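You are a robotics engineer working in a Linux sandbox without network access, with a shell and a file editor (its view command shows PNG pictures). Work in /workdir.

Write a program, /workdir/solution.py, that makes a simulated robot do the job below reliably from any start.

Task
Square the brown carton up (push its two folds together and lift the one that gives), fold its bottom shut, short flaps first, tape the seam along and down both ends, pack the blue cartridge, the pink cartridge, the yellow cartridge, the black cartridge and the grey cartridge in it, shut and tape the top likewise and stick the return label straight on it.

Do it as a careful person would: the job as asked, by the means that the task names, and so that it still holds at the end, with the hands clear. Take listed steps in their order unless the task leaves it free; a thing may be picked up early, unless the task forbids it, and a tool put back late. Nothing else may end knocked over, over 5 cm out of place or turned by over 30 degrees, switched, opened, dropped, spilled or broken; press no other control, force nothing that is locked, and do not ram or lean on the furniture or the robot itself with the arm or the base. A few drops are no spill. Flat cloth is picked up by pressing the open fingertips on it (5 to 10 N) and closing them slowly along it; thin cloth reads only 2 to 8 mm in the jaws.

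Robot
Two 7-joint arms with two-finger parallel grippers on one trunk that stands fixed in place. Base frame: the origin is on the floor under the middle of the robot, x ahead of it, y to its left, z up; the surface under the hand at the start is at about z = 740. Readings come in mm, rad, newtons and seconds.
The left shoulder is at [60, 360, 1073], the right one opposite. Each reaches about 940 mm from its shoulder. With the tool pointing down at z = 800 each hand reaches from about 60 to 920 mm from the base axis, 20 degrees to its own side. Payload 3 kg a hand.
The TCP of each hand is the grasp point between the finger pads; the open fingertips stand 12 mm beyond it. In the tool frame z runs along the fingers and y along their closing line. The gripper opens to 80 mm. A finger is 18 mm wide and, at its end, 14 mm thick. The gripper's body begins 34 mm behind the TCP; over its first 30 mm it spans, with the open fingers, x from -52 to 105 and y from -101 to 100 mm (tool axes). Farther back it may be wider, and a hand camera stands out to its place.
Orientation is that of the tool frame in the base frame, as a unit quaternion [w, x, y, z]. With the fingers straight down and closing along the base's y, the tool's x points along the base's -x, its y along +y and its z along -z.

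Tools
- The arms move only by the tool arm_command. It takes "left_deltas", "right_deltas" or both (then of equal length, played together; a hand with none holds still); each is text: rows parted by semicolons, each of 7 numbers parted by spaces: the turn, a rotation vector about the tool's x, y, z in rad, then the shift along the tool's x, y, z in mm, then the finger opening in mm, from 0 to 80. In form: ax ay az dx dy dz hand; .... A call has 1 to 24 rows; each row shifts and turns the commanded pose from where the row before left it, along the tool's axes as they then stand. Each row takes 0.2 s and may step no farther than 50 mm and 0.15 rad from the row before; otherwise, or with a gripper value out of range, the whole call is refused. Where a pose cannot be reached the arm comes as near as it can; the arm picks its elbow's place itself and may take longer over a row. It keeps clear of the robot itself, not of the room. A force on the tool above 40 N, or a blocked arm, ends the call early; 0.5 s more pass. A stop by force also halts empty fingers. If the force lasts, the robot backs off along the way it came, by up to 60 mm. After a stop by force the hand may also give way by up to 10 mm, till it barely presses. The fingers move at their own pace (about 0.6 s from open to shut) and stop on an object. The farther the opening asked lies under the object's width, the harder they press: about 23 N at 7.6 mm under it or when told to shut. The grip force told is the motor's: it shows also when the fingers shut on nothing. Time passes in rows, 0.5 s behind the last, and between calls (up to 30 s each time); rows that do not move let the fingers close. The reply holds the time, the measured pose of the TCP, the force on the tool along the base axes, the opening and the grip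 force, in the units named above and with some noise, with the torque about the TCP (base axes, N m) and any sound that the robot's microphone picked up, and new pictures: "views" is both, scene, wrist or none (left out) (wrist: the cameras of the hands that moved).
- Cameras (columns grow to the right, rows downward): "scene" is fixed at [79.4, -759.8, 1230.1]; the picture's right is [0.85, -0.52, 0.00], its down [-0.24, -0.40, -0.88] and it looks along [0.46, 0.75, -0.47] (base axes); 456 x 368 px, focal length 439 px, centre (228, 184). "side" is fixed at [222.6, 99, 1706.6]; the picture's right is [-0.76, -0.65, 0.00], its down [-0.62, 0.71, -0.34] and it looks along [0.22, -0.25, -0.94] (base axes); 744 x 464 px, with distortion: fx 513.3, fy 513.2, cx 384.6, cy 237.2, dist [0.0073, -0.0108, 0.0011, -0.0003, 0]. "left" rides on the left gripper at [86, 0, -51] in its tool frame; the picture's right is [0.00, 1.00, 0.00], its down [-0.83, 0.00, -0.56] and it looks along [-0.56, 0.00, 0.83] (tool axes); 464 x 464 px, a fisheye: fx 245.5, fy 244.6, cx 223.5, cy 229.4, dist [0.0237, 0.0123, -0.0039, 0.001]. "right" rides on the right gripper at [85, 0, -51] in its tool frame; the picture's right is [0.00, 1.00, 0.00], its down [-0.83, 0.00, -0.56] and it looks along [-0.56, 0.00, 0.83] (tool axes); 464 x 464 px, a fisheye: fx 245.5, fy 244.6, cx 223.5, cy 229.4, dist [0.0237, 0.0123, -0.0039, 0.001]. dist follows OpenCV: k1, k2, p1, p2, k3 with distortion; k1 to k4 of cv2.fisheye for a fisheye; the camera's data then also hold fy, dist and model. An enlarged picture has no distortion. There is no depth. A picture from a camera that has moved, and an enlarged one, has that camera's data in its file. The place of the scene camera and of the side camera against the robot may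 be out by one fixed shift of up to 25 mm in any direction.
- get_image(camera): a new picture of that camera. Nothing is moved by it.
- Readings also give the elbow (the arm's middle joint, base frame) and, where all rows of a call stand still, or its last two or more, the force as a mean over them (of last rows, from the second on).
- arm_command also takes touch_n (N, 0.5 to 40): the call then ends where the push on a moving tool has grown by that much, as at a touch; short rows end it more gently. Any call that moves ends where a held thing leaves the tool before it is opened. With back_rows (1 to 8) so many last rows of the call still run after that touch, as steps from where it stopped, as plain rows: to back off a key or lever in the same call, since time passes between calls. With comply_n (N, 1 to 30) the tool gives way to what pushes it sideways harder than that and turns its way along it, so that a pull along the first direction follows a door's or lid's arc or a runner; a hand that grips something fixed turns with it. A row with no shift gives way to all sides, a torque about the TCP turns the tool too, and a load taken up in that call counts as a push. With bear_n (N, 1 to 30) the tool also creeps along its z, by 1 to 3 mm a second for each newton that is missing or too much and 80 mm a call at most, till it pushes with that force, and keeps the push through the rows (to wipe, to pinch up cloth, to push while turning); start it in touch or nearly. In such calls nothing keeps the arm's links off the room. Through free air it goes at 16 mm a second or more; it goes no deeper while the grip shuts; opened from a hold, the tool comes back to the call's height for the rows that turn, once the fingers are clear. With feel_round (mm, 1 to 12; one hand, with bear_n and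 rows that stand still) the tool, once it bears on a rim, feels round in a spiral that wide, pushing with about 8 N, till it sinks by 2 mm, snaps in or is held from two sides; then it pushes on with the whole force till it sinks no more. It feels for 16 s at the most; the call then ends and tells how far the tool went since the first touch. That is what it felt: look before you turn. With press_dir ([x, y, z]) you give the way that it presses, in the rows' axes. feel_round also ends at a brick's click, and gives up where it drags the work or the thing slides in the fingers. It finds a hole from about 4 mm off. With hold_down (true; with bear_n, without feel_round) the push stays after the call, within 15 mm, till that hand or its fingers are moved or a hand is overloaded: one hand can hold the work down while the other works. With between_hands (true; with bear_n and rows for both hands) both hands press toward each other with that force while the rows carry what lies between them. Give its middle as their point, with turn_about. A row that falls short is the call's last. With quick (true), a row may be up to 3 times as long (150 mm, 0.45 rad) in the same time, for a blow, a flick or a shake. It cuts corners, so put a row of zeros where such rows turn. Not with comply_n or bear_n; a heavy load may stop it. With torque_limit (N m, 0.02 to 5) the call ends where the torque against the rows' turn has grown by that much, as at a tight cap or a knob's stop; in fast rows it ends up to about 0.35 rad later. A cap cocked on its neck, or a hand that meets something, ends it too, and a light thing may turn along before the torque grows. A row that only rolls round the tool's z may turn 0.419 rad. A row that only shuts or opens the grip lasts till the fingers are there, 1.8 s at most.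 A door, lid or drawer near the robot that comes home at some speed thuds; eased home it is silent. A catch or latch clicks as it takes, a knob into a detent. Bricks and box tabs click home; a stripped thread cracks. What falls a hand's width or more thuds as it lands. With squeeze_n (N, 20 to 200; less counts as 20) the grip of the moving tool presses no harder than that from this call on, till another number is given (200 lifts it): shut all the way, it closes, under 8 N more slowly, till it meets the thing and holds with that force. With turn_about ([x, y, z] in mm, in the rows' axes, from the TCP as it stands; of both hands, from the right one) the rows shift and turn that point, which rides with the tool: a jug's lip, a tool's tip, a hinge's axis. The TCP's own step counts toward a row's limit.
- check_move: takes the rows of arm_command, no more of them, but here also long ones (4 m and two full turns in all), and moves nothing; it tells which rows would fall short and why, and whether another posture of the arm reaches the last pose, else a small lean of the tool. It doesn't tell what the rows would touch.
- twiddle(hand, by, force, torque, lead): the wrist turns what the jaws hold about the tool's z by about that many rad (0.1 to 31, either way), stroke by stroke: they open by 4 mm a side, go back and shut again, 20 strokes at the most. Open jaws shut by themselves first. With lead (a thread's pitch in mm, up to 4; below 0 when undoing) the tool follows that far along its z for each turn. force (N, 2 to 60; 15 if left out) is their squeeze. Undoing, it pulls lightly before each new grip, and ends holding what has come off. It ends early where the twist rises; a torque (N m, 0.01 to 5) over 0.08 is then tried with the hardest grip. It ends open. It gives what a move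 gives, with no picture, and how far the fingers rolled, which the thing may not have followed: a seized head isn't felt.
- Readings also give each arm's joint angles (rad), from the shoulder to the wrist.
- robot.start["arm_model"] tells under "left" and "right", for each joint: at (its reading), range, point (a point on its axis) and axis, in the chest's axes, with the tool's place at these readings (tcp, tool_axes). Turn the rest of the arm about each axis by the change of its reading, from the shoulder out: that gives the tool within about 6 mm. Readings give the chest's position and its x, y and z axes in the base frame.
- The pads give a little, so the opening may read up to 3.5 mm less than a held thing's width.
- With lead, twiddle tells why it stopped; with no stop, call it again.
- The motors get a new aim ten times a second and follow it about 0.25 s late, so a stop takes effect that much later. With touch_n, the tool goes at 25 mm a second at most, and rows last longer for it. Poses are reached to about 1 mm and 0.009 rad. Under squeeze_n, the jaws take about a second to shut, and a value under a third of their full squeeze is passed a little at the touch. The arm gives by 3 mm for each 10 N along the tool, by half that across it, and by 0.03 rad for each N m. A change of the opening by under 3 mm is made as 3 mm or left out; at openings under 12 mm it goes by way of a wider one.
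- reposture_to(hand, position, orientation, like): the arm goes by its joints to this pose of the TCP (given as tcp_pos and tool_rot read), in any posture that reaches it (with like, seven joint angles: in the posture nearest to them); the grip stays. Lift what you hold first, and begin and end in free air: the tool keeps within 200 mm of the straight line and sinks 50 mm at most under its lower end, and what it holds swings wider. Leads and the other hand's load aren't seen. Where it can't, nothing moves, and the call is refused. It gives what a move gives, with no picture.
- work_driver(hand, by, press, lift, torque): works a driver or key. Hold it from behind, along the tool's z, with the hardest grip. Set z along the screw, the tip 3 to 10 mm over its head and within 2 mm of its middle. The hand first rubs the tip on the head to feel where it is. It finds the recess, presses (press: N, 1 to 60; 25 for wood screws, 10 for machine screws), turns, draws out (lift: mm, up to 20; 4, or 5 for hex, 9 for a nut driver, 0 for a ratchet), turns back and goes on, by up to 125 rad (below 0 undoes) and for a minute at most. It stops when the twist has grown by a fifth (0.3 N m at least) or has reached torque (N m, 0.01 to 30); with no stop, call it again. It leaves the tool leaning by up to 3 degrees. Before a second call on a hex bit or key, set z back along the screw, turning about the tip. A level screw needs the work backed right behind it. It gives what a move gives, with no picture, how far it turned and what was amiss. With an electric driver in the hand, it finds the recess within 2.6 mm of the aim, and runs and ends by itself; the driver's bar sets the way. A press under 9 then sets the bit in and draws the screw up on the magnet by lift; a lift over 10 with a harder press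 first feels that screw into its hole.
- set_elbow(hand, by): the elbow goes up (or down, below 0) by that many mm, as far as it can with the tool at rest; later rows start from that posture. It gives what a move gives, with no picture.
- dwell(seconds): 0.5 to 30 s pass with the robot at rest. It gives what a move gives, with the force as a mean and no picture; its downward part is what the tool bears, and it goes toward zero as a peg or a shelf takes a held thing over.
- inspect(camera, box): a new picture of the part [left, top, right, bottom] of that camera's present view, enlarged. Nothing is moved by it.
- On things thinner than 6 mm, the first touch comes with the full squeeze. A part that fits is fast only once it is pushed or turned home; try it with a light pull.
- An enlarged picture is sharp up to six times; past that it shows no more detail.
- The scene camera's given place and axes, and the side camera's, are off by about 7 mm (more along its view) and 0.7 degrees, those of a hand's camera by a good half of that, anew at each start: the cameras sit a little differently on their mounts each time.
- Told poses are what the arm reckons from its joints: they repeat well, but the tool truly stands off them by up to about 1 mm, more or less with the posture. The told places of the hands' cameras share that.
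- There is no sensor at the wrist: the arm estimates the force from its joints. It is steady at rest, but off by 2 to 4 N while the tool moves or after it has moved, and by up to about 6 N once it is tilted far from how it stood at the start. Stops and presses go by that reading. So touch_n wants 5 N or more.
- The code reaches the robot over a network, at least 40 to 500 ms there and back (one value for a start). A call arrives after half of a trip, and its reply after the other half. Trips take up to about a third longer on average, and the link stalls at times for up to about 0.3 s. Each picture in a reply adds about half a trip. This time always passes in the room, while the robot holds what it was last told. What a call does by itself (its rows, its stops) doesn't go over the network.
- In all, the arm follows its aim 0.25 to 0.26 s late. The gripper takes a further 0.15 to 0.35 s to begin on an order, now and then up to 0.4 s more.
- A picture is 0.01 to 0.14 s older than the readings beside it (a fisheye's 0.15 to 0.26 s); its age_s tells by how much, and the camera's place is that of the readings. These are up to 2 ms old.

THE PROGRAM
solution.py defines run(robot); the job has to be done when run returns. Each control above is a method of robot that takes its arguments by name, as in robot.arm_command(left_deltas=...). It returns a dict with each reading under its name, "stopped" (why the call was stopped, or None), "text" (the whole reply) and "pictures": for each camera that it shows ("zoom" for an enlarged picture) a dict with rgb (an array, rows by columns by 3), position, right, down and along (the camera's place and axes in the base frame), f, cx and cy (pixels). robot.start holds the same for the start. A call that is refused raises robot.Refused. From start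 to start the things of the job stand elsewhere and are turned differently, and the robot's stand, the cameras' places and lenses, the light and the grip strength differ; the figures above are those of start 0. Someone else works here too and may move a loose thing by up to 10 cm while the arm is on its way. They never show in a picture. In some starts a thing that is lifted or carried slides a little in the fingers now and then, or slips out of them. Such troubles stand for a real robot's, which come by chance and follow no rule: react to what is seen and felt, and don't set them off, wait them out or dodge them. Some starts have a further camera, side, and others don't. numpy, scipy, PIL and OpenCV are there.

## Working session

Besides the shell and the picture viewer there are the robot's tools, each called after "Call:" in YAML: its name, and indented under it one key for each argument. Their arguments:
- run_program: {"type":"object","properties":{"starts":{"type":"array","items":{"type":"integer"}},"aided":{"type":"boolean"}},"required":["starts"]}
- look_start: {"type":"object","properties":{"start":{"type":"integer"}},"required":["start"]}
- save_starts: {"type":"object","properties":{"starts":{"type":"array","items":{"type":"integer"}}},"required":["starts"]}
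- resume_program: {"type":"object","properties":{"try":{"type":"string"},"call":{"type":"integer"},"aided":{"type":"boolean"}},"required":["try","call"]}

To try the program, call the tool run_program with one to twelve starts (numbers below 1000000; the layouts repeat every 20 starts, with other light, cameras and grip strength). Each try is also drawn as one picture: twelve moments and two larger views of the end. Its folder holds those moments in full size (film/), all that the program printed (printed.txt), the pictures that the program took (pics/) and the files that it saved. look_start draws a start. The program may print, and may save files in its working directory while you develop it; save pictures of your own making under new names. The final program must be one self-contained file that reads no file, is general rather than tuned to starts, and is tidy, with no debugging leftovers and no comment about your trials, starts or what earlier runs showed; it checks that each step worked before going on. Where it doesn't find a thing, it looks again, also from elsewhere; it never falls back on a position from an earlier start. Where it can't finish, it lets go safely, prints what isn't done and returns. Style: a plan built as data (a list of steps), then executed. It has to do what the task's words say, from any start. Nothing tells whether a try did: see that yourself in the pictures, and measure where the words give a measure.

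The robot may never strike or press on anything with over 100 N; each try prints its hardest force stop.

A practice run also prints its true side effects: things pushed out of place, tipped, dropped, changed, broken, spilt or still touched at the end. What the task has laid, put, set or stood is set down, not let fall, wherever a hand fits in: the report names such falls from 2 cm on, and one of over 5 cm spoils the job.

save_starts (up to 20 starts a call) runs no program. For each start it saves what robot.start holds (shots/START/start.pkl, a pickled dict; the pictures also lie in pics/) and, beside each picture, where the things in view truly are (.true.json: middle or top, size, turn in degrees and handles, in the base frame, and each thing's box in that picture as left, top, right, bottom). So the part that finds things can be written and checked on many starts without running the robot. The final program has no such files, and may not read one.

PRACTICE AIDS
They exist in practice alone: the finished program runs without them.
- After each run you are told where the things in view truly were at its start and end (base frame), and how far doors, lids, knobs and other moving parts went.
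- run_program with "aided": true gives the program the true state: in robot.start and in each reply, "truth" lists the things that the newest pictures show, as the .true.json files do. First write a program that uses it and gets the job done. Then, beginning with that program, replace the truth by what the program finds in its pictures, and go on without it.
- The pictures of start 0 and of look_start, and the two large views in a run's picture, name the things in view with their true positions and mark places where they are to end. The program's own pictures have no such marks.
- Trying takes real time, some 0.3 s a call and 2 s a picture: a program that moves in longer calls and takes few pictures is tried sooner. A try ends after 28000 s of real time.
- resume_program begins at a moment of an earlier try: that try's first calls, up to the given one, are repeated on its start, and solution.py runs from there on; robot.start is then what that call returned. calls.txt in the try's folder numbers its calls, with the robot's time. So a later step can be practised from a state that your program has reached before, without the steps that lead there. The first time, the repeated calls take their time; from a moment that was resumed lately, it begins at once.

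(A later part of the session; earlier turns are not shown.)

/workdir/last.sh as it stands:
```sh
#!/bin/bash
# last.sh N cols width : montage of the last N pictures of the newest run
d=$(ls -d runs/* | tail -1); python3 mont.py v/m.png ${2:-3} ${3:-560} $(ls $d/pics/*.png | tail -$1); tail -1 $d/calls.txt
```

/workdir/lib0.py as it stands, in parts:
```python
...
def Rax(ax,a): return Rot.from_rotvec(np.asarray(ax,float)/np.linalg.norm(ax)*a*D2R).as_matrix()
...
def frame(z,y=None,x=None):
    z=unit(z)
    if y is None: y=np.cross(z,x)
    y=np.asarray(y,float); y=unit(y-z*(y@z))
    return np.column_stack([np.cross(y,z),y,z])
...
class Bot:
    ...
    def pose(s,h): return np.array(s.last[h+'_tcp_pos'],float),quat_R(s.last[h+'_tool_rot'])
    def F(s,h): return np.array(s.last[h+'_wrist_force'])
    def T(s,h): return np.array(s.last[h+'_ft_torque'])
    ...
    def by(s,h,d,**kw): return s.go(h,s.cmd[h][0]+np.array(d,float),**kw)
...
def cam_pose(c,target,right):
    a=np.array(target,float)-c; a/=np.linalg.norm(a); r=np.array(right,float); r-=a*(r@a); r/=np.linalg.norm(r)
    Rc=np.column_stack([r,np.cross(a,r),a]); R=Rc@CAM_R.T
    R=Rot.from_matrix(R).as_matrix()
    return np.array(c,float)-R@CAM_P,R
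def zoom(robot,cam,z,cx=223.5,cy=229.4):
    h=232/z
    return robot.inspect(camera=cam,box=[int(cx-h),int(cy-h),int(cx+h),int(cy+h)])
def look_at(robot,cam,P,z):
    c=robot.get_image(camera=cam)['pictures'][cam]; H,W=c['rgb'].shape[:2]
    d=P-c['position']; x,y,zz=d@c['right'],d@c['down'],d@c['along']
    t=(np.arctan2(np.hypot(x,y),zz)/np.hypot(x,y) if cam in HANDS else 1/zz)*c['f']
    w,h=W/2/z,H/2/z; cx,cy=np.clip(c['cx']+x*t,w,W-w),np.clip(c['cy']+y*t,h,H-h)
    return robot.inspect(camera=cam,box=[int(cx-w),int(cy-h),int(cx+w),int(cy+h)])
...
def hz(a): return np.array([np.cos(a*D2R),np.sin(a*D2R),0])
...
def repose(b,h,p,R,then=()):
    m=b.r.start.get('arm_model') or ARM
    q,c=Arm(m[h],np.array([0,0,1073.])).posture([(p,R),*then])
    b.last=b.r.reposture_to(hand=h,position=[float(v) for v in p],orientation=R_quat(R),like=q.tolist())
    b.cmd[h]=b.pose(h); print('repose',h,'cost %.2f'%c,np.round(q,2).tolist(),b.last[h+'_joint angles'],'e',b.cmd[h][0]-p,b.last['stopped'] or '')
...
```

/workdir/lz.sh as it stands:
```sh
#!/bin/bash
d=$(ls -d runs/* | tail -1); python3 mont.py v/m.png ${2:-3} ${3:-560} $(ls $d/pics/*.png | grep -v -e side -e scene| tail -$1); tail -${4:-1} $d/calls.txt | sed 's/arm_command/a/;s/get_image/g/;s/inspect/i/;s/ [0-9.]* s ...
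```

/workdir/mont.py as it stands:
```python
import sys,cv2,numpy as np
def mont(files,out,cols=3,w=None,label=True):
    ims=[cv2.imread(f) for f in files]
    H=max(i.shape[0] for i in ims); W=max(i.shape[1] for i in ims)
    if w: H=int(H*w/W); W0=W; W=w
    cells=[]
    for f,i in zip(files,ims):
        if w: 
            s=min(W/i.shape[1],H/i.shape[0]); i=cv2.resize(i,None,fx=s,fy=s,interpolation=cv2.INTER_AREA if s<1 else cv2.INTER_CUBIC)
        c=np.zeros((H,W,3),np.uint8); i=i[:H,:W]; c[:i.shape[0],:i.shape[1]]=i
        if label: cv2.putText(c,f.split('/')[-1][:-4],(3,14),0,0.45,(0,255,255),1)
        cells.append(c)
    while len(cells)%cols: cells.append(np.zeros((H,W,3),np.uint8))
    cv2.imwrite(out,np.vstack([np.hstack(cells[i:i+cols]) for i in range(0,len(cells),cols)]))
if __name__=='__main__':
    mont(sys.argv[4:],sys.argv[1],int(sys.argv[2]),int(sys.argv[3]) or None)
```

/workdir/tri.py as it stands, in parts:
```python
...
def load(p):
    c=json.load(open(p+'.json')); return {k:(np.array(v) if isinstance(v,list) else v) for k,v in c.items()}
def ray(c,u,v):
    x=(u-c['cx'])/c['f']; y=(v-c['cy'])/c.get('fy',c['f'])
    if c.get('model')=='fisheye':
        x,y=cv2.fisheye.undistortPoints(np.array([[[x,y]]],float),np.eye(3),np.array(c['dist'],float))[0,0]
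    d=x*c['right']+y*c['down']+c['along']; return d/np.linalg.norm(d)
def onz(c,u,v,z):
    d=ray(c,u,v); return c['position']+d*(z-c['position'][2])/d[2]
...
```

Call:
resume_program:
  try: "033_start0"
  call: 146
  aided: true

```text
start 0: the program ran to its end; ended at 338 s after 19 calls; force stops 0; side effects: return carton back bottom is still touched; return carton front bottom is still touched; return gun is still touched; picture: runs/041_start0/film.png
truly, at the start (base frame, mm): brown carton middle [444.0, -182.0, 742.0], turned -102.0 degrees; blue cartridge middle [345.0, 84.0, 764.0], turned -92.0 degrees; brown carton inside top [400.0, -173.0, 818.0], turned -102.0 degrees; pink cartridge middle [400.0, 80.0, 764.0], turned -97.0 degrees; yellow cartridge middle [456.0, 77.0, 764.0], turned -93.0 degrees; black cartridge middle [512.0, 73.0, 764.0], turned -91.0 degrees; grey cartridge middle [568.0, 69.0, 764.0], turned -96.0 degrees; return label middle [496.0, 255.0, 815.0], turned -115.0 degrees; label feeder middle [526.0, 241.0, 777.0], turned -115.0 degrees; brown carton left top flap middle [534.0, -165.0, 748.0], turned to 0.0 degrees (shut 90.0, open 0.0); brown carton front top flap middle [531.0, -200.0, 742.0], turned to 0.0 degrees (shut 90.0, open 0.0); brown carton left wall middle [451.0, -148.0, 748.0], turned to 2.0 degrees (shut 90.0, open 0.0); brown carton back top flap middle [501.0, -347.0, 751.0], turned to 0.0 degrees (shut 90.0, open 0.0); brown carton back wall middle [414.0, -329.0, 751.0], turned to 178.0 degrees (shut 90.0, open 0.0); brown carton right top flap middle [490.0, -381.0, 744.0], turned to -0.0 degrees (shut 90.0, open 0.0); brown carton left bottom flap middle [368.0, -131.0, 748.0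], turned to 0.0 degrees (shut 90.0, open 0.0)
truly, at the end (base frame, mm): brown carton middle [453.0, -108.0, 866.0], turned -160.0 degrees; blue cartridge middle [345.0, 84.0, 764.0], turned -92.0 degrees; brown carton inside top [479.0, -180.0, 911.0], turned -160.0 degrees; pink cartridge middle [400.0, 80.0, 764.0], turned -97.0 degrees; yellow cartridge middle [456.0, 77.0, 764.0], turned -93.0 degrees; black cartridge middle [512.0, 73.0, 764.0], turned -91.0 degrees; grey cartridge middle [568.0, 69.0, 764.0], turned -96.0 degrees; return label middle [496.0, 255.0, 815.0], turned -115.0 degrees; brown carton right bottom flap middle [410.0, -205.0, 913.0], turned to 90.0 degrees (shut 90.0, open 0.0); green tape gun middle [739.0, -84.0, 1035.0], turned -161.0 degrees; brown carton right wall middle [374.0, -219.0, 866.0], turned to 89.8 degrees (shut 90.0, open 0.0); brown carton back bottom flap middle [492.0, -216.0, 917.0], turned to 90.3 degrees (shut 90.0, open 0.0); brown carton front bottom flap middle [466.0, -144.0, 917.0], turned to 90.3 degrees (shut 90.0, open 0.0); brown carton back wall middle [506.0, -252.0, 866.0], turned to 90.2 degrees (shut 90.0, open 0.0); brown carton right top flap middle [374.0, -218.0, 781.0], turned to 0.0 degrees (shut 90.0, open 0.0); brown carton left bottom flap middle [548.0, -154.0, 913.0], turned to 90.0 degrees (shut 90.0, open 0.0)
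truly, parts that move: brown carton left top flap turns from 90 (shut) to 0 (open) degrees: 0 at the start, 0 to 0 on the way, 0 at the end; brown carton front top flap turns from 90 (shut) to 0 (open) degrees: 0 at the start, 0 to 0 on the way, 0 at the end; brown carton left wall turns from 90 (shut) to 0 (open) degrees: 2 at the start, 2 to 2 on the way, 2 at the end; brown carton back top flap turns from 90 (shut) to 0 (open) degrees: 0 at the start, 0 to 0 on the way, 0 at the end; brown carton back wall turns from 90 (shut) to 0 (open) degrees: 178 at the start, 90.1 to 178 on the way, 90.2 at the end; brown carton right top flap turns from 90 (shut) to 0 (open) degrees: -0 at the start, -0 to -0 on the way, 0 at the end; brown carton left bottom flap turns from 90 (shut) to 0 (open) degrees: 0 at the start, 0 to 90 on the way, 90 at the end; brown carton right bottom flap turns from 90 (shut) to 0 (open) degrees: 89.7 at the start, 89.7 to 90 on the way, 90 at the end
-135.0 -45.0 -40 | roller -135.1 -45.1  F -2.4 -4.7 T -0.03 g 22.1 [-0.3  1.2 14.6]
-127.0 -45.0 -40 | roller -128.3 -45.7  F -4.1 -6.1 T -0.11 g 22.1 [-0.4  1.3 14.7]
-124.0 -45.0 -40 | roller -126.7 -46.7  F -7.7 -7.7 T -0.45 g 22.1 [-2.   1.2 13.8]
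-121.0 -45.0 -40 | roller -124.8 -47.1  F -8.1 -6.8 T -0.58 g 22.2 [-2.2  1.3 13.8]
-121.0 -35.0 -40 | roller -124.2 -37.9  F -6.3 -7.2 T -0.52 g 22.3 [-2.4  1.  13.8]
-121.0 -25.0 -40 | roller -123.9 -26.6  F -5.1 -7.1 T -0.48 g 22.3 [-2.5  0.2 13.9]
-121.0 -15.0 -40 | roller -123.6 -17.1  F -5.0 -6.8 T -0.39 g 22.3 [-2.4  0.1 13.9]
-150.0 -15.0 -40 | roller -150.5 -15.2  F -1.7 -6.3 T 0.03 g 22.1 [-0.9  0.7 13.7]
-150.0 40.0 -40 | roller -150.9 39.7  F -1.2 -6.6 T -0.06 g 22.1 [-0.9  0.7 13.7]
```

```bash
cd /workdir; ls runs/041_start0/pics; ./last.sh 7 4 450
```

```text
206_side.json
206_side.png
207_zoom.json
207_zoom.png
208_right.json
208_right.png
210_side.json
210_side.png
211_zoom.json
211_zoom.png
212_right.json
212_right.png
213_left.json
213_left.png
165 337.8 s get_image
```

View /workdir/v/m.png

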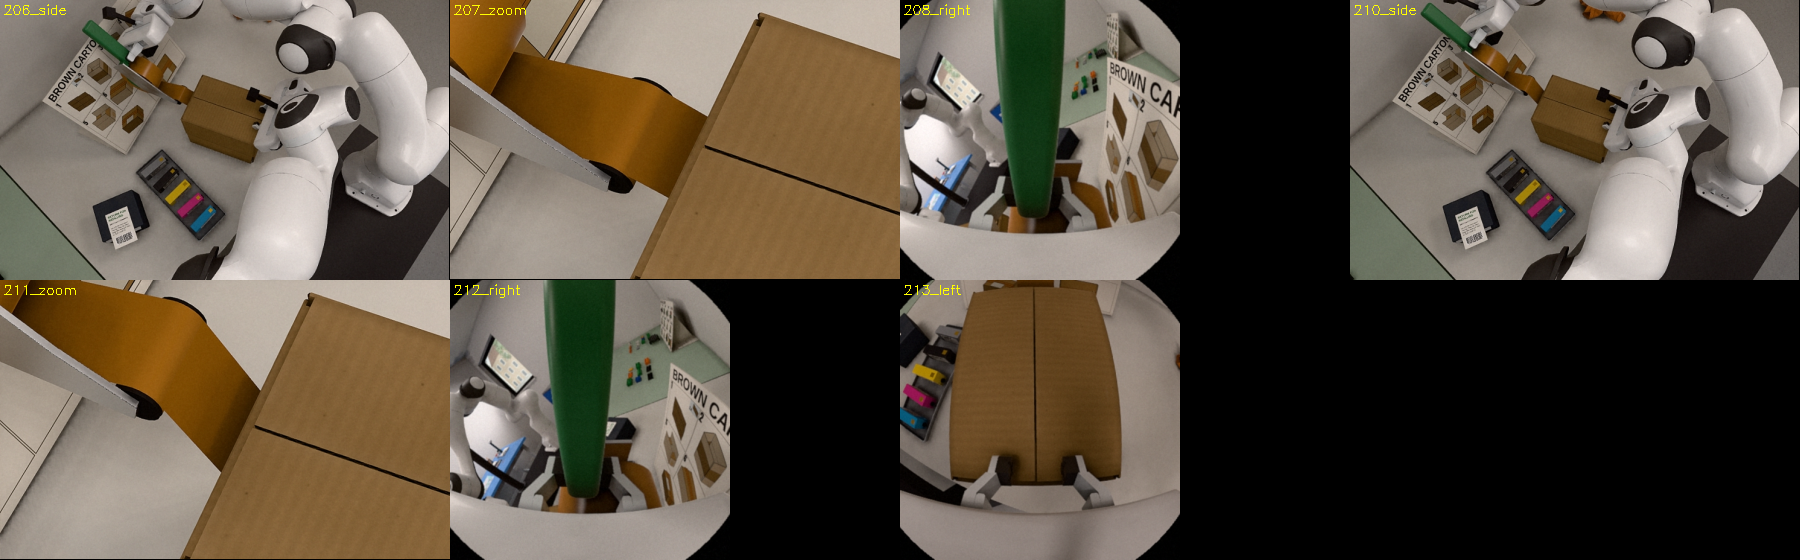

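```bash
cd /workdir
cat > exp23.py <<'E'
def run(robot):
    b=Bot(robot); b.grip={'left':38.,'right':0.}; b.verbose=False
    C=np.array([479.5,-179.5,921.]); d=hz(200); zt=hz(110)
    def G(s,z,lean=5):
        R=Rax(np.cross(Z,d),lean)@frame(zt,x=Z); return C+d*s+Z*z-R@np.array([-169,-32,1.]),R
    def go(s,z,ln=0,**k):
        b.go('right',*G(s,z,ln),step=4,hold=4,**k); p,R=b.pose('right'); r=p+R@np.array([-169,-32,1.])-C; F=b.F('right')
        print('%.1f %.1f %d | roller %.1f %.1f  F %.1f %.1f T %.2f g %.1f'%(s,z,ln,r@d,r[2],F@d,F[2],b.T('right')@zt,b.last['right_grip_width']),b.F('left'))
    b.go('right',*G(-125,30,-10))
    for s,z in((-110,17),(-100,11),(-80,11),(-80,12.5),(-60,12.5),(-60,13),(-40,13),(-40,13.5),(-20,13.5),(-20,14),(0,14),(0,14.5),(20,14.5),(20,15)): go(s,z)
    look_at(robot,'side',C-d*50,5)
    go(20,60); look_at(robot,'side',C-d*50,5); look_at(robot,'scene',C-d*50,4)
    b.by('left',Z*150); p,R=cam_pose(C-d*220+Z*60+zt*120,C-d*113-Z*30,-d); repose(b,'left',p,R); zoom(robot,'left',2)
E
cat lib0.py exp23.py > solution.py
```

```text
(no output)
```

Call:
resume_program:
  try: "041_start0"
  call: 165
  aided: true

```text
start 0: the program ran to its end; ended at 383 s after 25 calls; force stops 1, the hardest at 40 N; side effects: return gun is still touched; picture: runs/042_start0/film.png
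truly, at the start (base frame, mm): brown carton middle [444.0, -182.0, 742.0], turned -102.0 degrees; blue cartridge middle [345.0, 84.0, 764.0], turned -92.0 degrees; brown carton inside top [400.0, -173.0, 818.0], turned -102.0 degrees; pink cartridge middle [400.0, 80.0, 764.0], turned -97.0 degrees; yellow cartridge middle [456.0, 77.0, 764.0], turned -93.0 degrees; black cartridge middle [512.0, 73.0, 764.0], turned -91.0 degrees; grey cartridge middle [568.0, 69.0, 764.0], turned -96.0 degrees; return label middle [496.0, 255.0, 815.0], turned -115.0 degrees; label feeder middle [526.0, 241.0, 777.0], turned -115.0 degrees; brown carton left top flap middle [534.0, -165.0, 748.0], turned to 0.0 degrees (shut 90.0, open 0.0); brown carton front top flap middle [531.0, -200.0, 742.0], turned to 0.0 degrees (shut 90.0, open 0.0); brown carton left wall middle [451.0, -148.0, 748.0], turned to 2.0 degrees (shut 90.0, open 0.0); brown carton back top flap middle [501.0, -347.0, 751.0], turned to 0.0 degrees (shut 90.0, open 0.0); brown carton back wall middle [414.0, -329.0, 751.0], turned to 178.0 degrees (shut 90.0, open 0.0); brown carton right top flap middle [490.0, -381.0, 744.0], turned to -0.0 degrees (shut 90.0, open 0.0); brown carton left bottom flap middle [368.0, -131.0, 748.0], turned to 0.0 degrees (shut 90.0, open 0.0)
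truly, at the end (base frame, mm): brown carton middle [452.0, -107.0, 866.0], turned -160.0 degrees; blue cartridge middle [345.0, 84.0, 764.0], turned -92.0 degrees; brown carton inside top [479.0, -179.0, 911.0], turned -160.0 degrees; pink cartridge middle [400.0, 80.0, 764.0], turned -97.0 degrees; yellow cartridge middle [456.0, 77.0, 764.0], turned -93.0 degrees; black cartridge middle [512.0, 73.0, 764.0], turned -91.0 degrees; grey cartridge middle [568.0, 69.0, 764.0], turned -96.0 degrees; return label middle [496.0, 255.0, 815.0], turned -115.0 degrees; green tape gun middle [527.0, -139.0, 1127.0], turned 62.0 degrees; brown carton front bottom flap middle [466.0, -143.0, 917.0], turned to 90.3 degrees (shut 90.0, open 0.0); brown carton left bottom flap middle [548.0, -154.0, 913.0], turned to 90.0 degrees (shut 90.0, open 0.0); brown carton back bottom flap middle [492.0, -215.0, 917.0], turned to 90.3 degrees (shut 90.0, open 0.0); brown carton right bottom flap middle [410.0, -204.0, 913.0], turned to 90.0 degrees (shut 90.0, open 0.0); brown carton front top flap middle [453.0, -107.0, 778.0], turned to 0.7 degrees (shut 90.0, open 0.0); brown carton right wall middle [374.0, -218.0, 866.0], turned to 89.8 degrees (shut 90.0, open 0.0); brown carton back wall middle [505.0, -251.0, 866.0], turned to 90.2 degrees (shut 90.0, open 0.0)
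truly, parts that move: brown carton left top flap turns from 90 (shut) to 0 (open) degrees: 0 at the start, 0 to 0 on the way, 0 at the end; brown carton front top flap turns from 90 (shut) to 0 (open) degrees: 0 at the start, 0 to 0.7 on the way, 0.7 at the end; brown carton left wall turns from 90 (shut) to 0 (open) degrees: 2 at the start, 2 to 89.8 on the way, 89.8 at the end; brown carton back top flap turns from 90 (shut) to 0 (open) degrees: 0 at the start, 0 to 0 on the way, 0 at the end; brown carton back wall turns from 90 (shut) to 0 (open) degrees: 178 at the start, 90.1 to 178 on the way, 90.2 at the end; brown carton right top flap turns from 90 (shut) to 0 (open) degrees: -0 at the start, -0 to -0 on the way, 0 at the end; brown carton left bottom flap turns from 90 (shut) to 0 (open) degrees: 0 at the start, 0 to 90 on the way, 90 at the end; brown carton right bottom flap turns from 90 (shut) to 0 (open) degrees: 89.7 at the start, 89.7 to 90 on the way, 90 at the end
-110.0 17.0 0 | roller -109.8 16.9  F -2.5 -5.8 T 0.20 g 22.1 [-0.7  1.5 13.4]
-100.0 11.0 0 | roller -99.0 12.8  F -3.8 1.9 T 0.30 g 22.1 [-0.4  1.1 13.2]
-80.0 11.0 0 | roller -80.3 13.3  F -1.6 1.3 T 0.23 g 22.1 [-0.4  1.  13. ]
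-80.0 12.5 0 | roller -80.4 13.0  F -1.8 -2.2 T 0.40 g 22.1 [-0.5  1.4 13.1]
-60.0 12.5 0 | roller -60.5 13.1  F -3.1 -3.2 T 0.23 g 22.1 [-0.6  1.4 13. ]
-60.0 13.0 0 | roller -60.4 13.1  F -3.2 -3.4 T 0.21 g 22.1 [-0.7  1.2 13.2]
-40.0 13.0 0 | roller -40.8 13.5  F -1.9 -2.0 T 0.24 g 22.1 [-0.6  1.3 13.3]
-40.0 13.5 0 | roller -40.8 13.5  F -2.1 -2.1 T 0.25 g 22.1 [-0.6  1.2 13.2]
-20.0 13.5 0 | roller -20.7 13.1  F -0.7 -4.3 T 0.14 g 22.1 [-0.6  1.4 13.2]
-20.0 14.0 0 | roller -20.9 13.4  F -0.5 -7.5 T 0.06 g 22.1 [-0.7  1.4 13.3]
0.0 14.0 0 | roller -0.8 13.9  F -2.7 -6.8 T 0.17 g 22.1 [-0.7  1.4 13.3]
0.0 14.5 0 | roller -0.8 13.9  F -2.7 -6.7 T 0.15 g 22.1 [-0.8  1.3 13.2]
20.0 14.5 0 | roller 19.1 14.2  F -2.1 -7.5 T 0.21 g 22.1 [-0.6  1.4 13.2]
20.0 15.0 0 | roller 19.2 14.6  F -2.1 -7.7 T 0.21 g 22.1 [-0.6  1.3 13.2]
20.0 60.0 0 | roller 19.3 60.2  F -2.6 -6.4 T 0.06 g 22.1 [-0.7  1.3 13.3]
repose left cost 0.00 [0.54, 0.75, -0.0, 1.24, 0.54, 1.36, -1.3] [0.834, 0.335, 0.188, 1.852, -0.853, 1.4, -1.093] e [-144.6   37.    41.5] stopped (right hand): the force on the tool passed its limit at 40 N (the readings are from after the stop); the commanded pose is now the measured one
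```

```bash
cd /workdir; ls runs/042_start0/pics; d=runs/042_start0/pics; python3 mont.py v/m.png 4 450 $(ls $d/*zoom.png | tail -4)
```

```text
214_left.json
214_left.png
232_side.json
232_side.png
233_zoom.json
233_zoom.png
236_side.json
236_side.png
237_zoom.json
237_zoom.png
238_scene.json
238_scene.png
239_zoom.json
239_zoom.png
242_zoom.json
242_zoom.png
```

View /workdir/v/m.png

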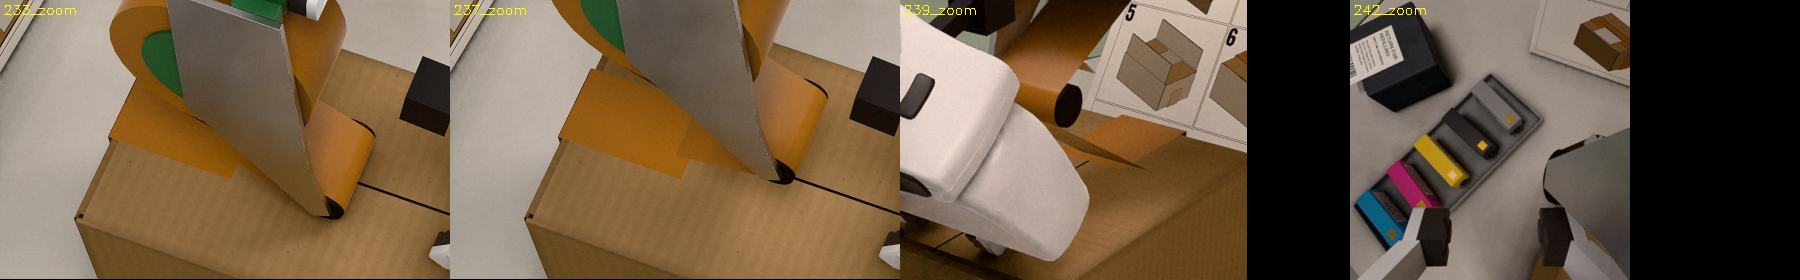

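```bash
cd /workdir; d=runs/042_start0/pics; python3 mont.py v/m.png 2 900 $d/237_zoom.png $d/239_zoom.png; cat tri.py
```

```text
import json,numpy as np,cv2
def load(p):
    c=json.load(open(p+'.json')); return {k:(np.array(v) if isinstance(v,list) else v) for k,v in c.items()}
def ray(c,u,v):
    x=(u-c['cx'])/c['f']; y=(v-c['cy'])/c.get('fy',c['f'])
    if c.get('model')=='fisheye':
        x,y=cv2.fisheye.undistortPoints(np.array([[[x,y]]],float),np.eye(3),np.array(c['dist'],float))[0,0]
    d=x*c['right']+y*c['down']+c['along']; return d/np.linalg.norm(d)
def onz(c,u,v,z):
    d=ray(c,u,v); return c['position']+d*(z-c['position'][2])/d[2]
def tri(obs):
    A=np.zeros((3,3));b=np.zeros(3)
    for c,u,v in obs:
        d=ray(c,u,v);P=np.eye(3)-np.outer(d,d);A+=P;b+=P@c['position']
    p=np.linalg.solve(A,b)
    return p,[round(float(np.linalg.norm(np.cross(p-c['position'],ray(c,u,v)))),1) for c,u,v in obs]
def proj(c,P):
    d=np.atleast_2d(P)-c['position']; x=d@c['right'];y=d@c['down'];z=d@c['along']
    if c.get('model')=='fisheye':
        r=np.hypot(x,y);t=np.arctan2(r,z);k=c['dist'];td=t*(1+k[0]*t**2+k[1]*t**4+k[2]*t**6+k[3]*t**8);s=td/np.maximum(r,1e-9)
        return np.c_[c['cx']+c['f']*x*s,c['cy']+c['fy']*y*s]
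    return np.c_[c['cx']+c['f']*x/z,c['cy']+c.get('fy',c['f'])*y/z]
```

View /workdir/v/m.png

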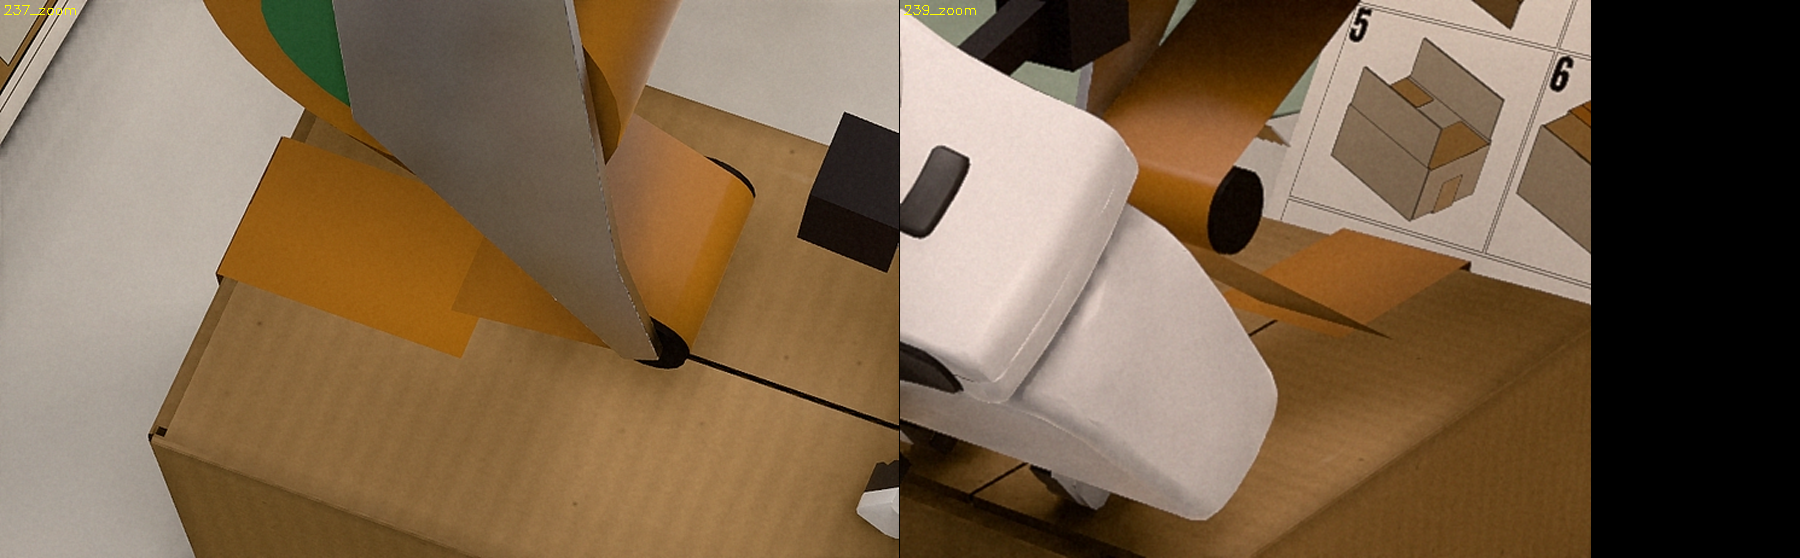

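```bash
cd /workdir
cat > exp24.py <<'E'
def run(robot):
    b=Bot(robot); b.grip={'left':38.,'right':0.}; b.verbose=False
    C=np.array([479.5,-179.5,921.]); d=hz(200); zt=hz(110)
    def G(s,z,lean=5):
        R=Rax(np.cross(Z,d),lean)@frame(zt,x=Z); return C+d*s+Z*z+zt*6-R@np.array([-169,-32,1.]),R
    def go(s,z,ln=0,say=True,**k):
        b.go('right',*G(s,z,ln),step=5,hold=4 if say else 0,**k); p,R=b.pose('right'); r=p+R@np.array([-169,-32,1.])-C; F=b.F('right')
        if say: print('%.1f %.1f %d | roller %.1f %.1f  F %.1f %.1f T %.2f g %.1f'%(s,z,ln,r@d,r[2],F@d,F[2],b.T('right')@zt,b.last['right_grip_width']))
    b.by('left',-Z*5)
    b.go('right',*G(-140,30,0)); b.go('right',*G(-135,-70,0),step=15)
    for ln,s in ((0,-122.5),(-10,-122.5),(-20,-122.5),(-30,-123)):
        go(-135,-70,ln,False); go(s,-70,ln); go(s,-55,ln); go(-150,-55,ln,False); look_at(robot,'side',C-d*130-Z*30,6)
    go(-123,-55,-30,False); go(-123,-20,-30); go(-135,25,-30,False)
    for ln,s in ((-40,-75),(-33,-50),(-26,-25),(-19,0)):
        go(s,25,ln,False); go(s,11,ln); go(s+15,11,ln); go(s+15,30,-10,False); look_at(robot,'side',C-d*60,5)
E
cat lib0.py exp24.py > solution.py
```

```text
(no output)
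```

Call:
resume_program:
  try: "033_start0"
  call: 146
  aided: true

```text
start 0: the program ran to its end; ended at 402 s after 54 calls; force stops 0; side effects: return carton back bottom is still touched; return carton front bottom is still touched; return gun is still touched; picture: runs/043_start0/film.png
truly, at the start (base frame, mm): brown carton middle [444.0, -182.0, 742.0], turned -102.0 degrees; blue cartridge middle [345.0, 84.0, 764.0], turned -92.0 degrees; brown carton inside top [400.0, -173.0, 818.0], turned -102.0 degrees; pink cartridge middle [400.0, 80.0, 764.0], turned -97.0 degrees; yellow cartridge middle [456.0, 77.0, 764.0], turned -93.0 degrees; black cartridge middle [512.0, 73.0, 764.0], turned -91.0 degrees; grey cartridge middle [568.0, 69.0, 764.0], turned -96.0 degrees; return label middle [496.0, 255.0, 815.0], turned -115.0 degrees; label feeder middle [526.0, 241.0, 777.0], turned -115.0 degrees; brown carton left top flap middle [534.0, -165.0, 748.0], turned to 0.0 degrees (shut 90.0, open 0.0); brown carton front top flap middle [531.0, -200.0, 742.0], turned to 0.0 degrees (shut 90.0, open 0.0); brown carton left wall middle [451.0, -148.0, 748.0], turned to 2.0 degrees (shut 90.0, open 0.0); brown carton back top flap middle [501.0, -347.0, 751.0], turned to 0.0 degrees (shut 90.0, open 0.0); brown carton back wall middle [414.0, -329.0, 751.0], turned to 178.0 degrees (shut 90.0, open 0.0); brown carton right top flap middle [490.0, -381.0, 744.0], turned to -0.0 degrees (shut 90.0, open 0.0); brown carton left bottom flap middle [368.0, -131.0, 748.0], turned to 0.0 degrees (shut 90.0, open 0.0)
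truly, at the end (base frame, mm): brown carton middle [452.0, -107.0, 866.0], turned -160.0 degrees; blue cartridge middle [345.0, 84.0, 764.0], turned -92.0 degrees; brown carton inside top [479.0, -179.0, 911.0], turned -160.0 degrees; pink cartridge middle [400.0, 80.0, 764.0], turned -97.0 degrees; yellow cartridge middle [456.0, 77.0, 764.0], turned -93.0 degrees; black cartridge middle [512.0, 73.0, 764.0], turned -91.0 degrees; grey cartridge middle [568.0, 69.0, 764.0], turned -96.0 degrees; return label middle [496.0, 255.0, 815.0], turned -115.0 degrees; brown carton right bottom flap middle [410.0, -205.0, 913.0], turned to 90.0 degrees (shut 90.0, open 0.0); green tape gun middle [531.0, -154.0, 1078.0], turned -164.0 degrees; brown carton right wall middle [374.0, -218.0, 866.0], turned to 89.8 degrees (shut 90.0, open 0.0); brown carton back bottom flap middle [492.0, -216.0, 917.0], turned to 90.3 degrees (shut 90.0, open 0.0); brown carton front bottom flap middle [465.0, -143.0, 917.0], turned to 90.3 degrees (shut 90.0, open 0.0); brown carton back wall middle [505.0, -252.0, 866.0], turned to 90.2 degrees (shut 90.0, open 0.0); brown carton right top flap middle [374.0, -218.0, 781.0], turned to 0.0 degrees (shut 90.0, open 0.0); brown carton left bottom flap middle [548.0, -154.0, 913.0], turned to 90.0 degrees (shut 90.0, open 0.0)
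truly, parts that move: brown carton left top flap turns from 90 (shut) to 0 (open) degrees: 0 at the start, 0 to 0 on the way, 0 at the end; brown carton front top flap turns from 90 (shut) to 0 (open) degrees: 0 at the start, 0 to 0 on the way, 0 at the end; brown carton left wall turns from 90 (shut) to 0 (open) degrees: 2 at the start, 2 to 89.8 on the way, 89.8 at the end; brown carton back top flap turns from 90 (shut) to 0 (open) degrees: 0 at the start, 0 to 0 on the way, 0 at the end; brown carton back wall turns from 90 (shut) to 0 (open) degrees: 178 at the start, 90.1 to 178 on the way, 90.2 at the end; brown carton right top flap turns from 90 (shut) to 0 (open) degrees: -0 at the start, -0 to -0 on the way, 0 at the end; brown carton left bottom flap turns from 90 (shut) to 0 (open) degrees: 0 at the start, 0 to 90 on the way, 90 at the end; brown carton right bottom flap turns from 90 (shut) to 0 (open) degrees: 89.7 at the start, 89.7 to 90 on the way, 90 at the end
-122.5 -70.0 0 | roller -125.8 -70.3  F -3.0 -4.0 T -0.29 g 22.1
-122.5 -55.0 0 | roller -125.4 -56.1  F -3.9 -6.2 T -0.30 g 22.1
-122.5 -70.0 -10 | roller -125.6 -70.6  F -5.4 -5.4 T -0.39 g 22.1
-122.5 -55.0 -10 | roller -125.2 -55.5  F -6.1 -6.5 T -0.44 g 22.1
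-122.5 -70.0 -20 | roller -126.1 -71.4  F -6.2 -5.1 T -0.52 g 22.1
-122.5 -55.0 -20 | roller -125.7 -55.8  F -4.4 -6.4 T -0.40 g 22.1
-123.0 -70.0 -30 | roller -126.4 -71.1  F -7.0 -4.8 T -0.46 g 22.1
-123.0 -55.0 -30 | roller -125.5 -56.1  F -5.8 -6.4 T -0.38 g 22.1
-123.0 -20.0 -30 | roller -125.4 -21.0  F -5.0 -8.0 T -0.45 g 22.1
-75.0 11.0 -40 | roller -74.1 11.9  F -2.4 -4.8 T 0.02 g 22.1
-60.0 11.0 -40 | roller -59.5 11.8  F -1.6 -6.0 T 0.21 g 22.1
-50.0 11.0 -33 | roller -48.9 11.7  F -2.0 -4.9 T 0.06 g 22.1
-35.0 11.0 -33 | roller -34.4 11.9  F -1.9 -5.0 T 0.19 g 22.1
-25.0 11.0 -26 | roller -23.6 12.3  F -0.8 -5.2 T 0.21 g 22.1
-10.0 11.0 -26 | roller -9.3 12.2  F -1.7 -1.7 T 0.67 g 22.1
0.0 11.0 -19 | roller 2.1 12.4  F -2.5 -1.8 T 0.34 g 21.9
15.0 11.0 -19 | roller 16.8 12.4  F -1.7 -2.6 T 0.45 g 21.9
```

```bash
cd /workdir; ./lz.sh 8 4 450
```

```text
200 i;
```

View /workdir/v/m.png

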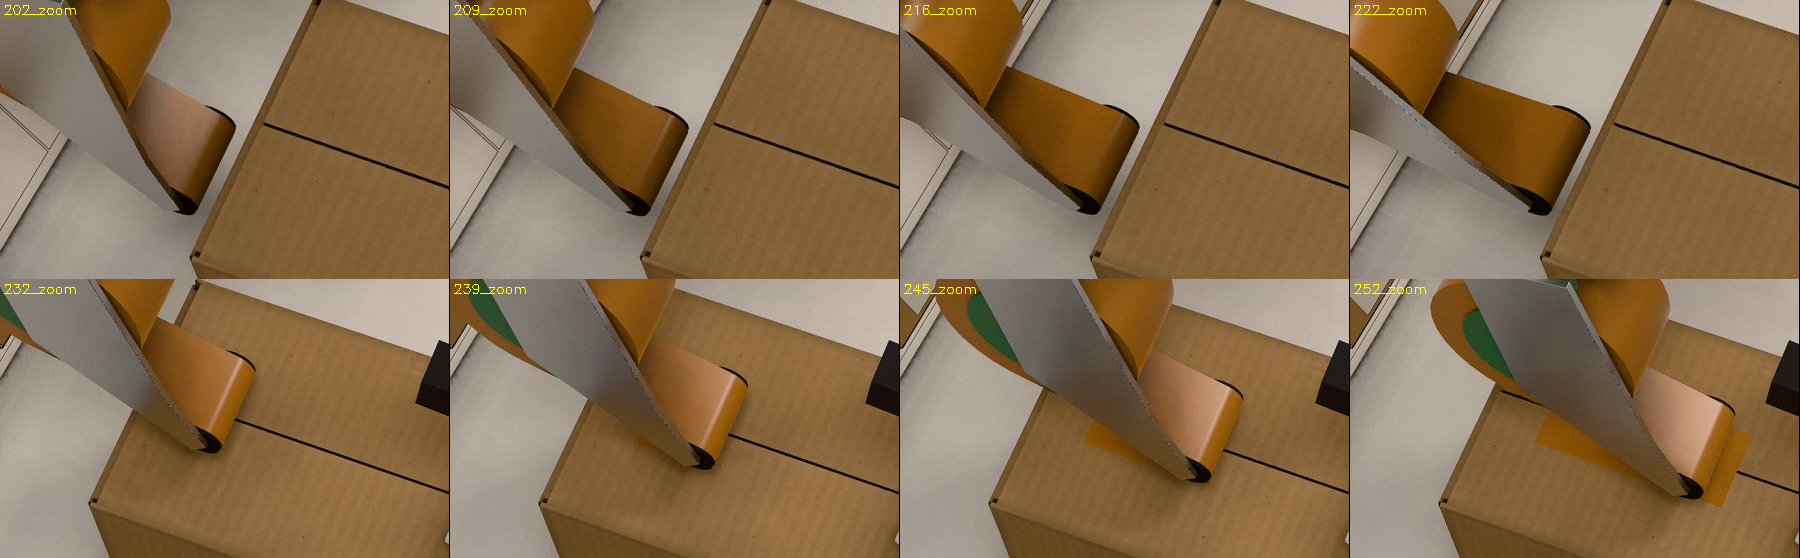

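```bash
cd /workdir; cat > exp25.py <<'E'
def run(robot):
    b=Bot(robot); b.grip={'left':38.,'right':0.}; b.verbose=False
    C=np.array([479.5,-179.5,921.]); d=hz(200); zt=hz(110)
    b.by('right',Z*30); look_at(robot,'side',C-d*60,5); b.by('right',-zt*250)
    look_at(robot,'side',C-d*60,5)
    b.by('left',Z*150); p,R=cam_pose(C-d*220+Z*60+zt*120,C-d*113-Z*30,-d); repose(b,'left',p,R); zoom(robot,'left',2)
E
cat lib0.py exp25.py > solution.py
```

```text
(no output)
```

Call:
resume_program:
  try: "043_start0"
  call: 200

```text
start 0: the program ran to its end; ended at 411 s after 9 calls; force stops 0; side effects: return gun is still touched; picture: runs/044_start0/film.png
truly, at the start (base frame, mm): brown carton middle [444.0, -182.0, 742.0], turned -102.0 degrees; blue cartridge middle [345.0, 84.0, 764.0], turned -92.0 degrees; brown carton inside top [400.0, -173.0, 818.0], turned -102.0 degrees; pink cartridge middle [400.0, 80.0, 764.0], turned -97.0 degrees; yellow cartridge middle [456.0, 77.0, 764.0], turned -93.0 degrees; black cartridge middle [512.0, 73.0, 764.0], turned -91.0 degrees; grey cartridge middle [568.0, 69.0, 764.0], turned -96.0 degrees; return label middle [496.0, 255.0, 815.0], turned -115.0 degrees; label feeder middle [526.0, 241.0, 777.0], turned -115.0 degrees; brown carton left top flap middle [534.0, -165.0, 748.0], turned to 0.0 degrees (shut 90.0, open 0.0); brown carton front top flap middle [531.0, -200.0, 742.0], turned to 0.0 degrees (shut 90.0, open 0.0); brown carton left wall middle [451.0, -148.0, 748.0], turned to 2.0 degrees (shut 90.0, open 0.0); brown carton back top flap middle [501.0, -347.0, 751.0], turned to 0.0 degrees (shut 90.0, open 0.0); brown carton back wall middle [414.0, -329.0, 751.0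], turned to 178.0 degrees (shut 90.0, open 0.0); brown carton right top flap middle [490.0, -381.0, 744.0], turned to -0.0 degrees (shut 90.0, open 0.0); brown carton left bottom flap middle [368.0, -131.0, 748.0], turned to 0.0 degrees (shut 90.0, open 0.0)
truly, at the end (base frame, mm): brown carton middle [452.0, -106.0, 866.0], turned -160.0 degrees; blue cartridge middle [345.0, 84.0, 764.0], turned -92.0 degrees; brown carton inside top [478.0, -178.0, 911.0], turned -160.0 degrees; pink cartridge middle [400.0, 80.0, 764.0], turned -97.0 degrees; yellow cartridge middle [456.0, 77.0, 764.0], turned -93.0 degrees; black cartridge middle [512.0, 73.0, 764.0], turned -91.0 degrees; grey cartridge middle [568.0, 69.0, 764.0], turned -96.0 degrees; return label middle [496.0, 255.0, 815.0], turned -115.0 degrees; green tape gun middle [616.0, -388.0, 1108.0], turned -174.0 degrees; brown carton left bottom flap middle [547.0, -153.0, 913.0], turned to 90.0 degrees (shut 90.0, open 0.0); brown carton left wall middle [583.0, -140.0, 866.0], turned to 89.8 degrees (shut 90.0, open 0.0); brown carton front bottom flap middle [465.0, -142.0, 917.0], turned to 90.3 degrees (shut 90.0, open 0.0); brown carton back bottom flap middle [491.0, -215.0, 917.0], turned to 90.3 degrees (shut 90.0, open 0.0); brown carton left top flap middle [583.0, -140.0, 782.0], turned to 0.0 degrees (shut 90.0, open 0.0); brown carton back wall middle [505.0, -251.0, 866.0], turned to 90.2 degrees (shut 90.0, open 0.0); carton leaflet middle [828.0, -72.0, 873.0], turned -74.0 degrees
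truly, parts that move: brown carton left top flap turns from 90 (shut) to 0 (open) degrees: 0 at the start, 0 to 0 on the way, 0 at the end; brown carton front top flap turns from 90 (shut) to 0 (open) degrees: 0 at the start, 0 to 0 on the way, 0 at the end; brown carton left wall turns from 90 (shut) to 0 (open) degrees: 2 at the start, 2 to 89.8 on the way, 89.8 at the end; brown carton back top flap turns from 90 (shut) to 0 (open) degrees: 0 at the start, 0 to 0 on the way, 0 at the end; brown carton back wall turns from 90 (shut) to 0 (open) degrees: 178 at the start, 90.1 to 178 on the way, 90.2 at the end; brown carton right top flap turns from 90 (shut) to 0 (open) degrees: -0 at the start, -0 to -0 on the way, 0 at the end; brown carton left bottom flap turns from 90 (shut) to 0 (open) degrees: 0 at the start, 0 to 90 on the way, 90 at the end; brown carton right bottom flap turns from 90 (shut) to 0 (open) degrees: 89.7 at the start, 89.7 to 90 on the way, 90 at the end
repose left cost 0.00 [0.54, 0.75, -0.0, 1.24, 0.54, 1.36, -1.3] [0.525, 0.752, 0.023, 1.236, 0.52, 1.354, -1.286] e [ 0.3 -1.  -0.1]
```

```bash
cd /workdir; ./lz.sh 3 3 600
```

```text
209 i;
```

View /workdir/v/m.png

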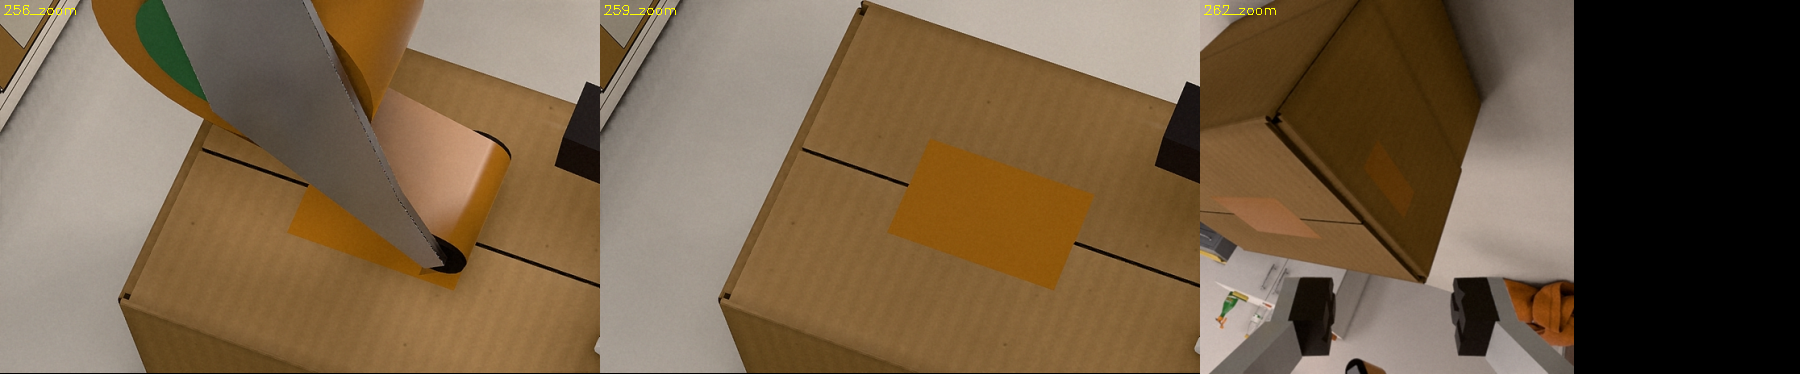

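```bash
cd /workdir; cat > t.py <<'E'
from tri import *
import numpy as np
np.set_printoptions(precision=1,suppress=True)
hz=lambda a:np.array([np.cos(np.radians(a)),np.sin(np.radians(a)),0])
C=np.array([478,-178.5,921.]); d=hz(200); zt=hz(110)
c=load('runs/044_start0/pics/262_zoom'); k=464/374
for u,v in [(180,141),(165,172),(207,216),(214,191),(77,125),(222,277)]:
    r=ray(c,u*k,v*k); t=(-113.5-(c['position']-C)@d)/(r@d); P=c['position']+r*t-C; print(P@zt,P[2])
c=load('runs/044_start0/pics/259_zoom'); k=744/600
for u,v in [(330,139),(289,232),(455,290),(493,193),(203,150),(123,298)]:
    P=onz(c,u*k,v*k,921)-C; print(P@d,P@zt)
E
python3 t.py; python3 -c "
from PIL import Image
i=Image.open('/workdir/runs/044_start0/pics/262_zoom.png').crop((130,120,330,320)).resize((700,700),Image.LANCZOS).point(lambda v:min(255,v*2)); i.save('/workdir/v/m.png')"
```

```text
19.200182923535987 -47.19054002048051
19.01488272981999 -26.087146580703347
-27.203193168740874 -29.968789220363306
-24.71778456148978 -46.664540174367744
70.05941703628325 -7.321986936656685
-65.52997720365646 -8.626722753262356
-58.34451664154838 -27.37230031587873
-57.9061918435833 19.36304680607321
16.676799148099636 19.332486801113085
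15.647835010443064 -28.22060678057664
-106.8836445908008 -3.1944458561690197
-110.63846076620666 71.86255507649301
```

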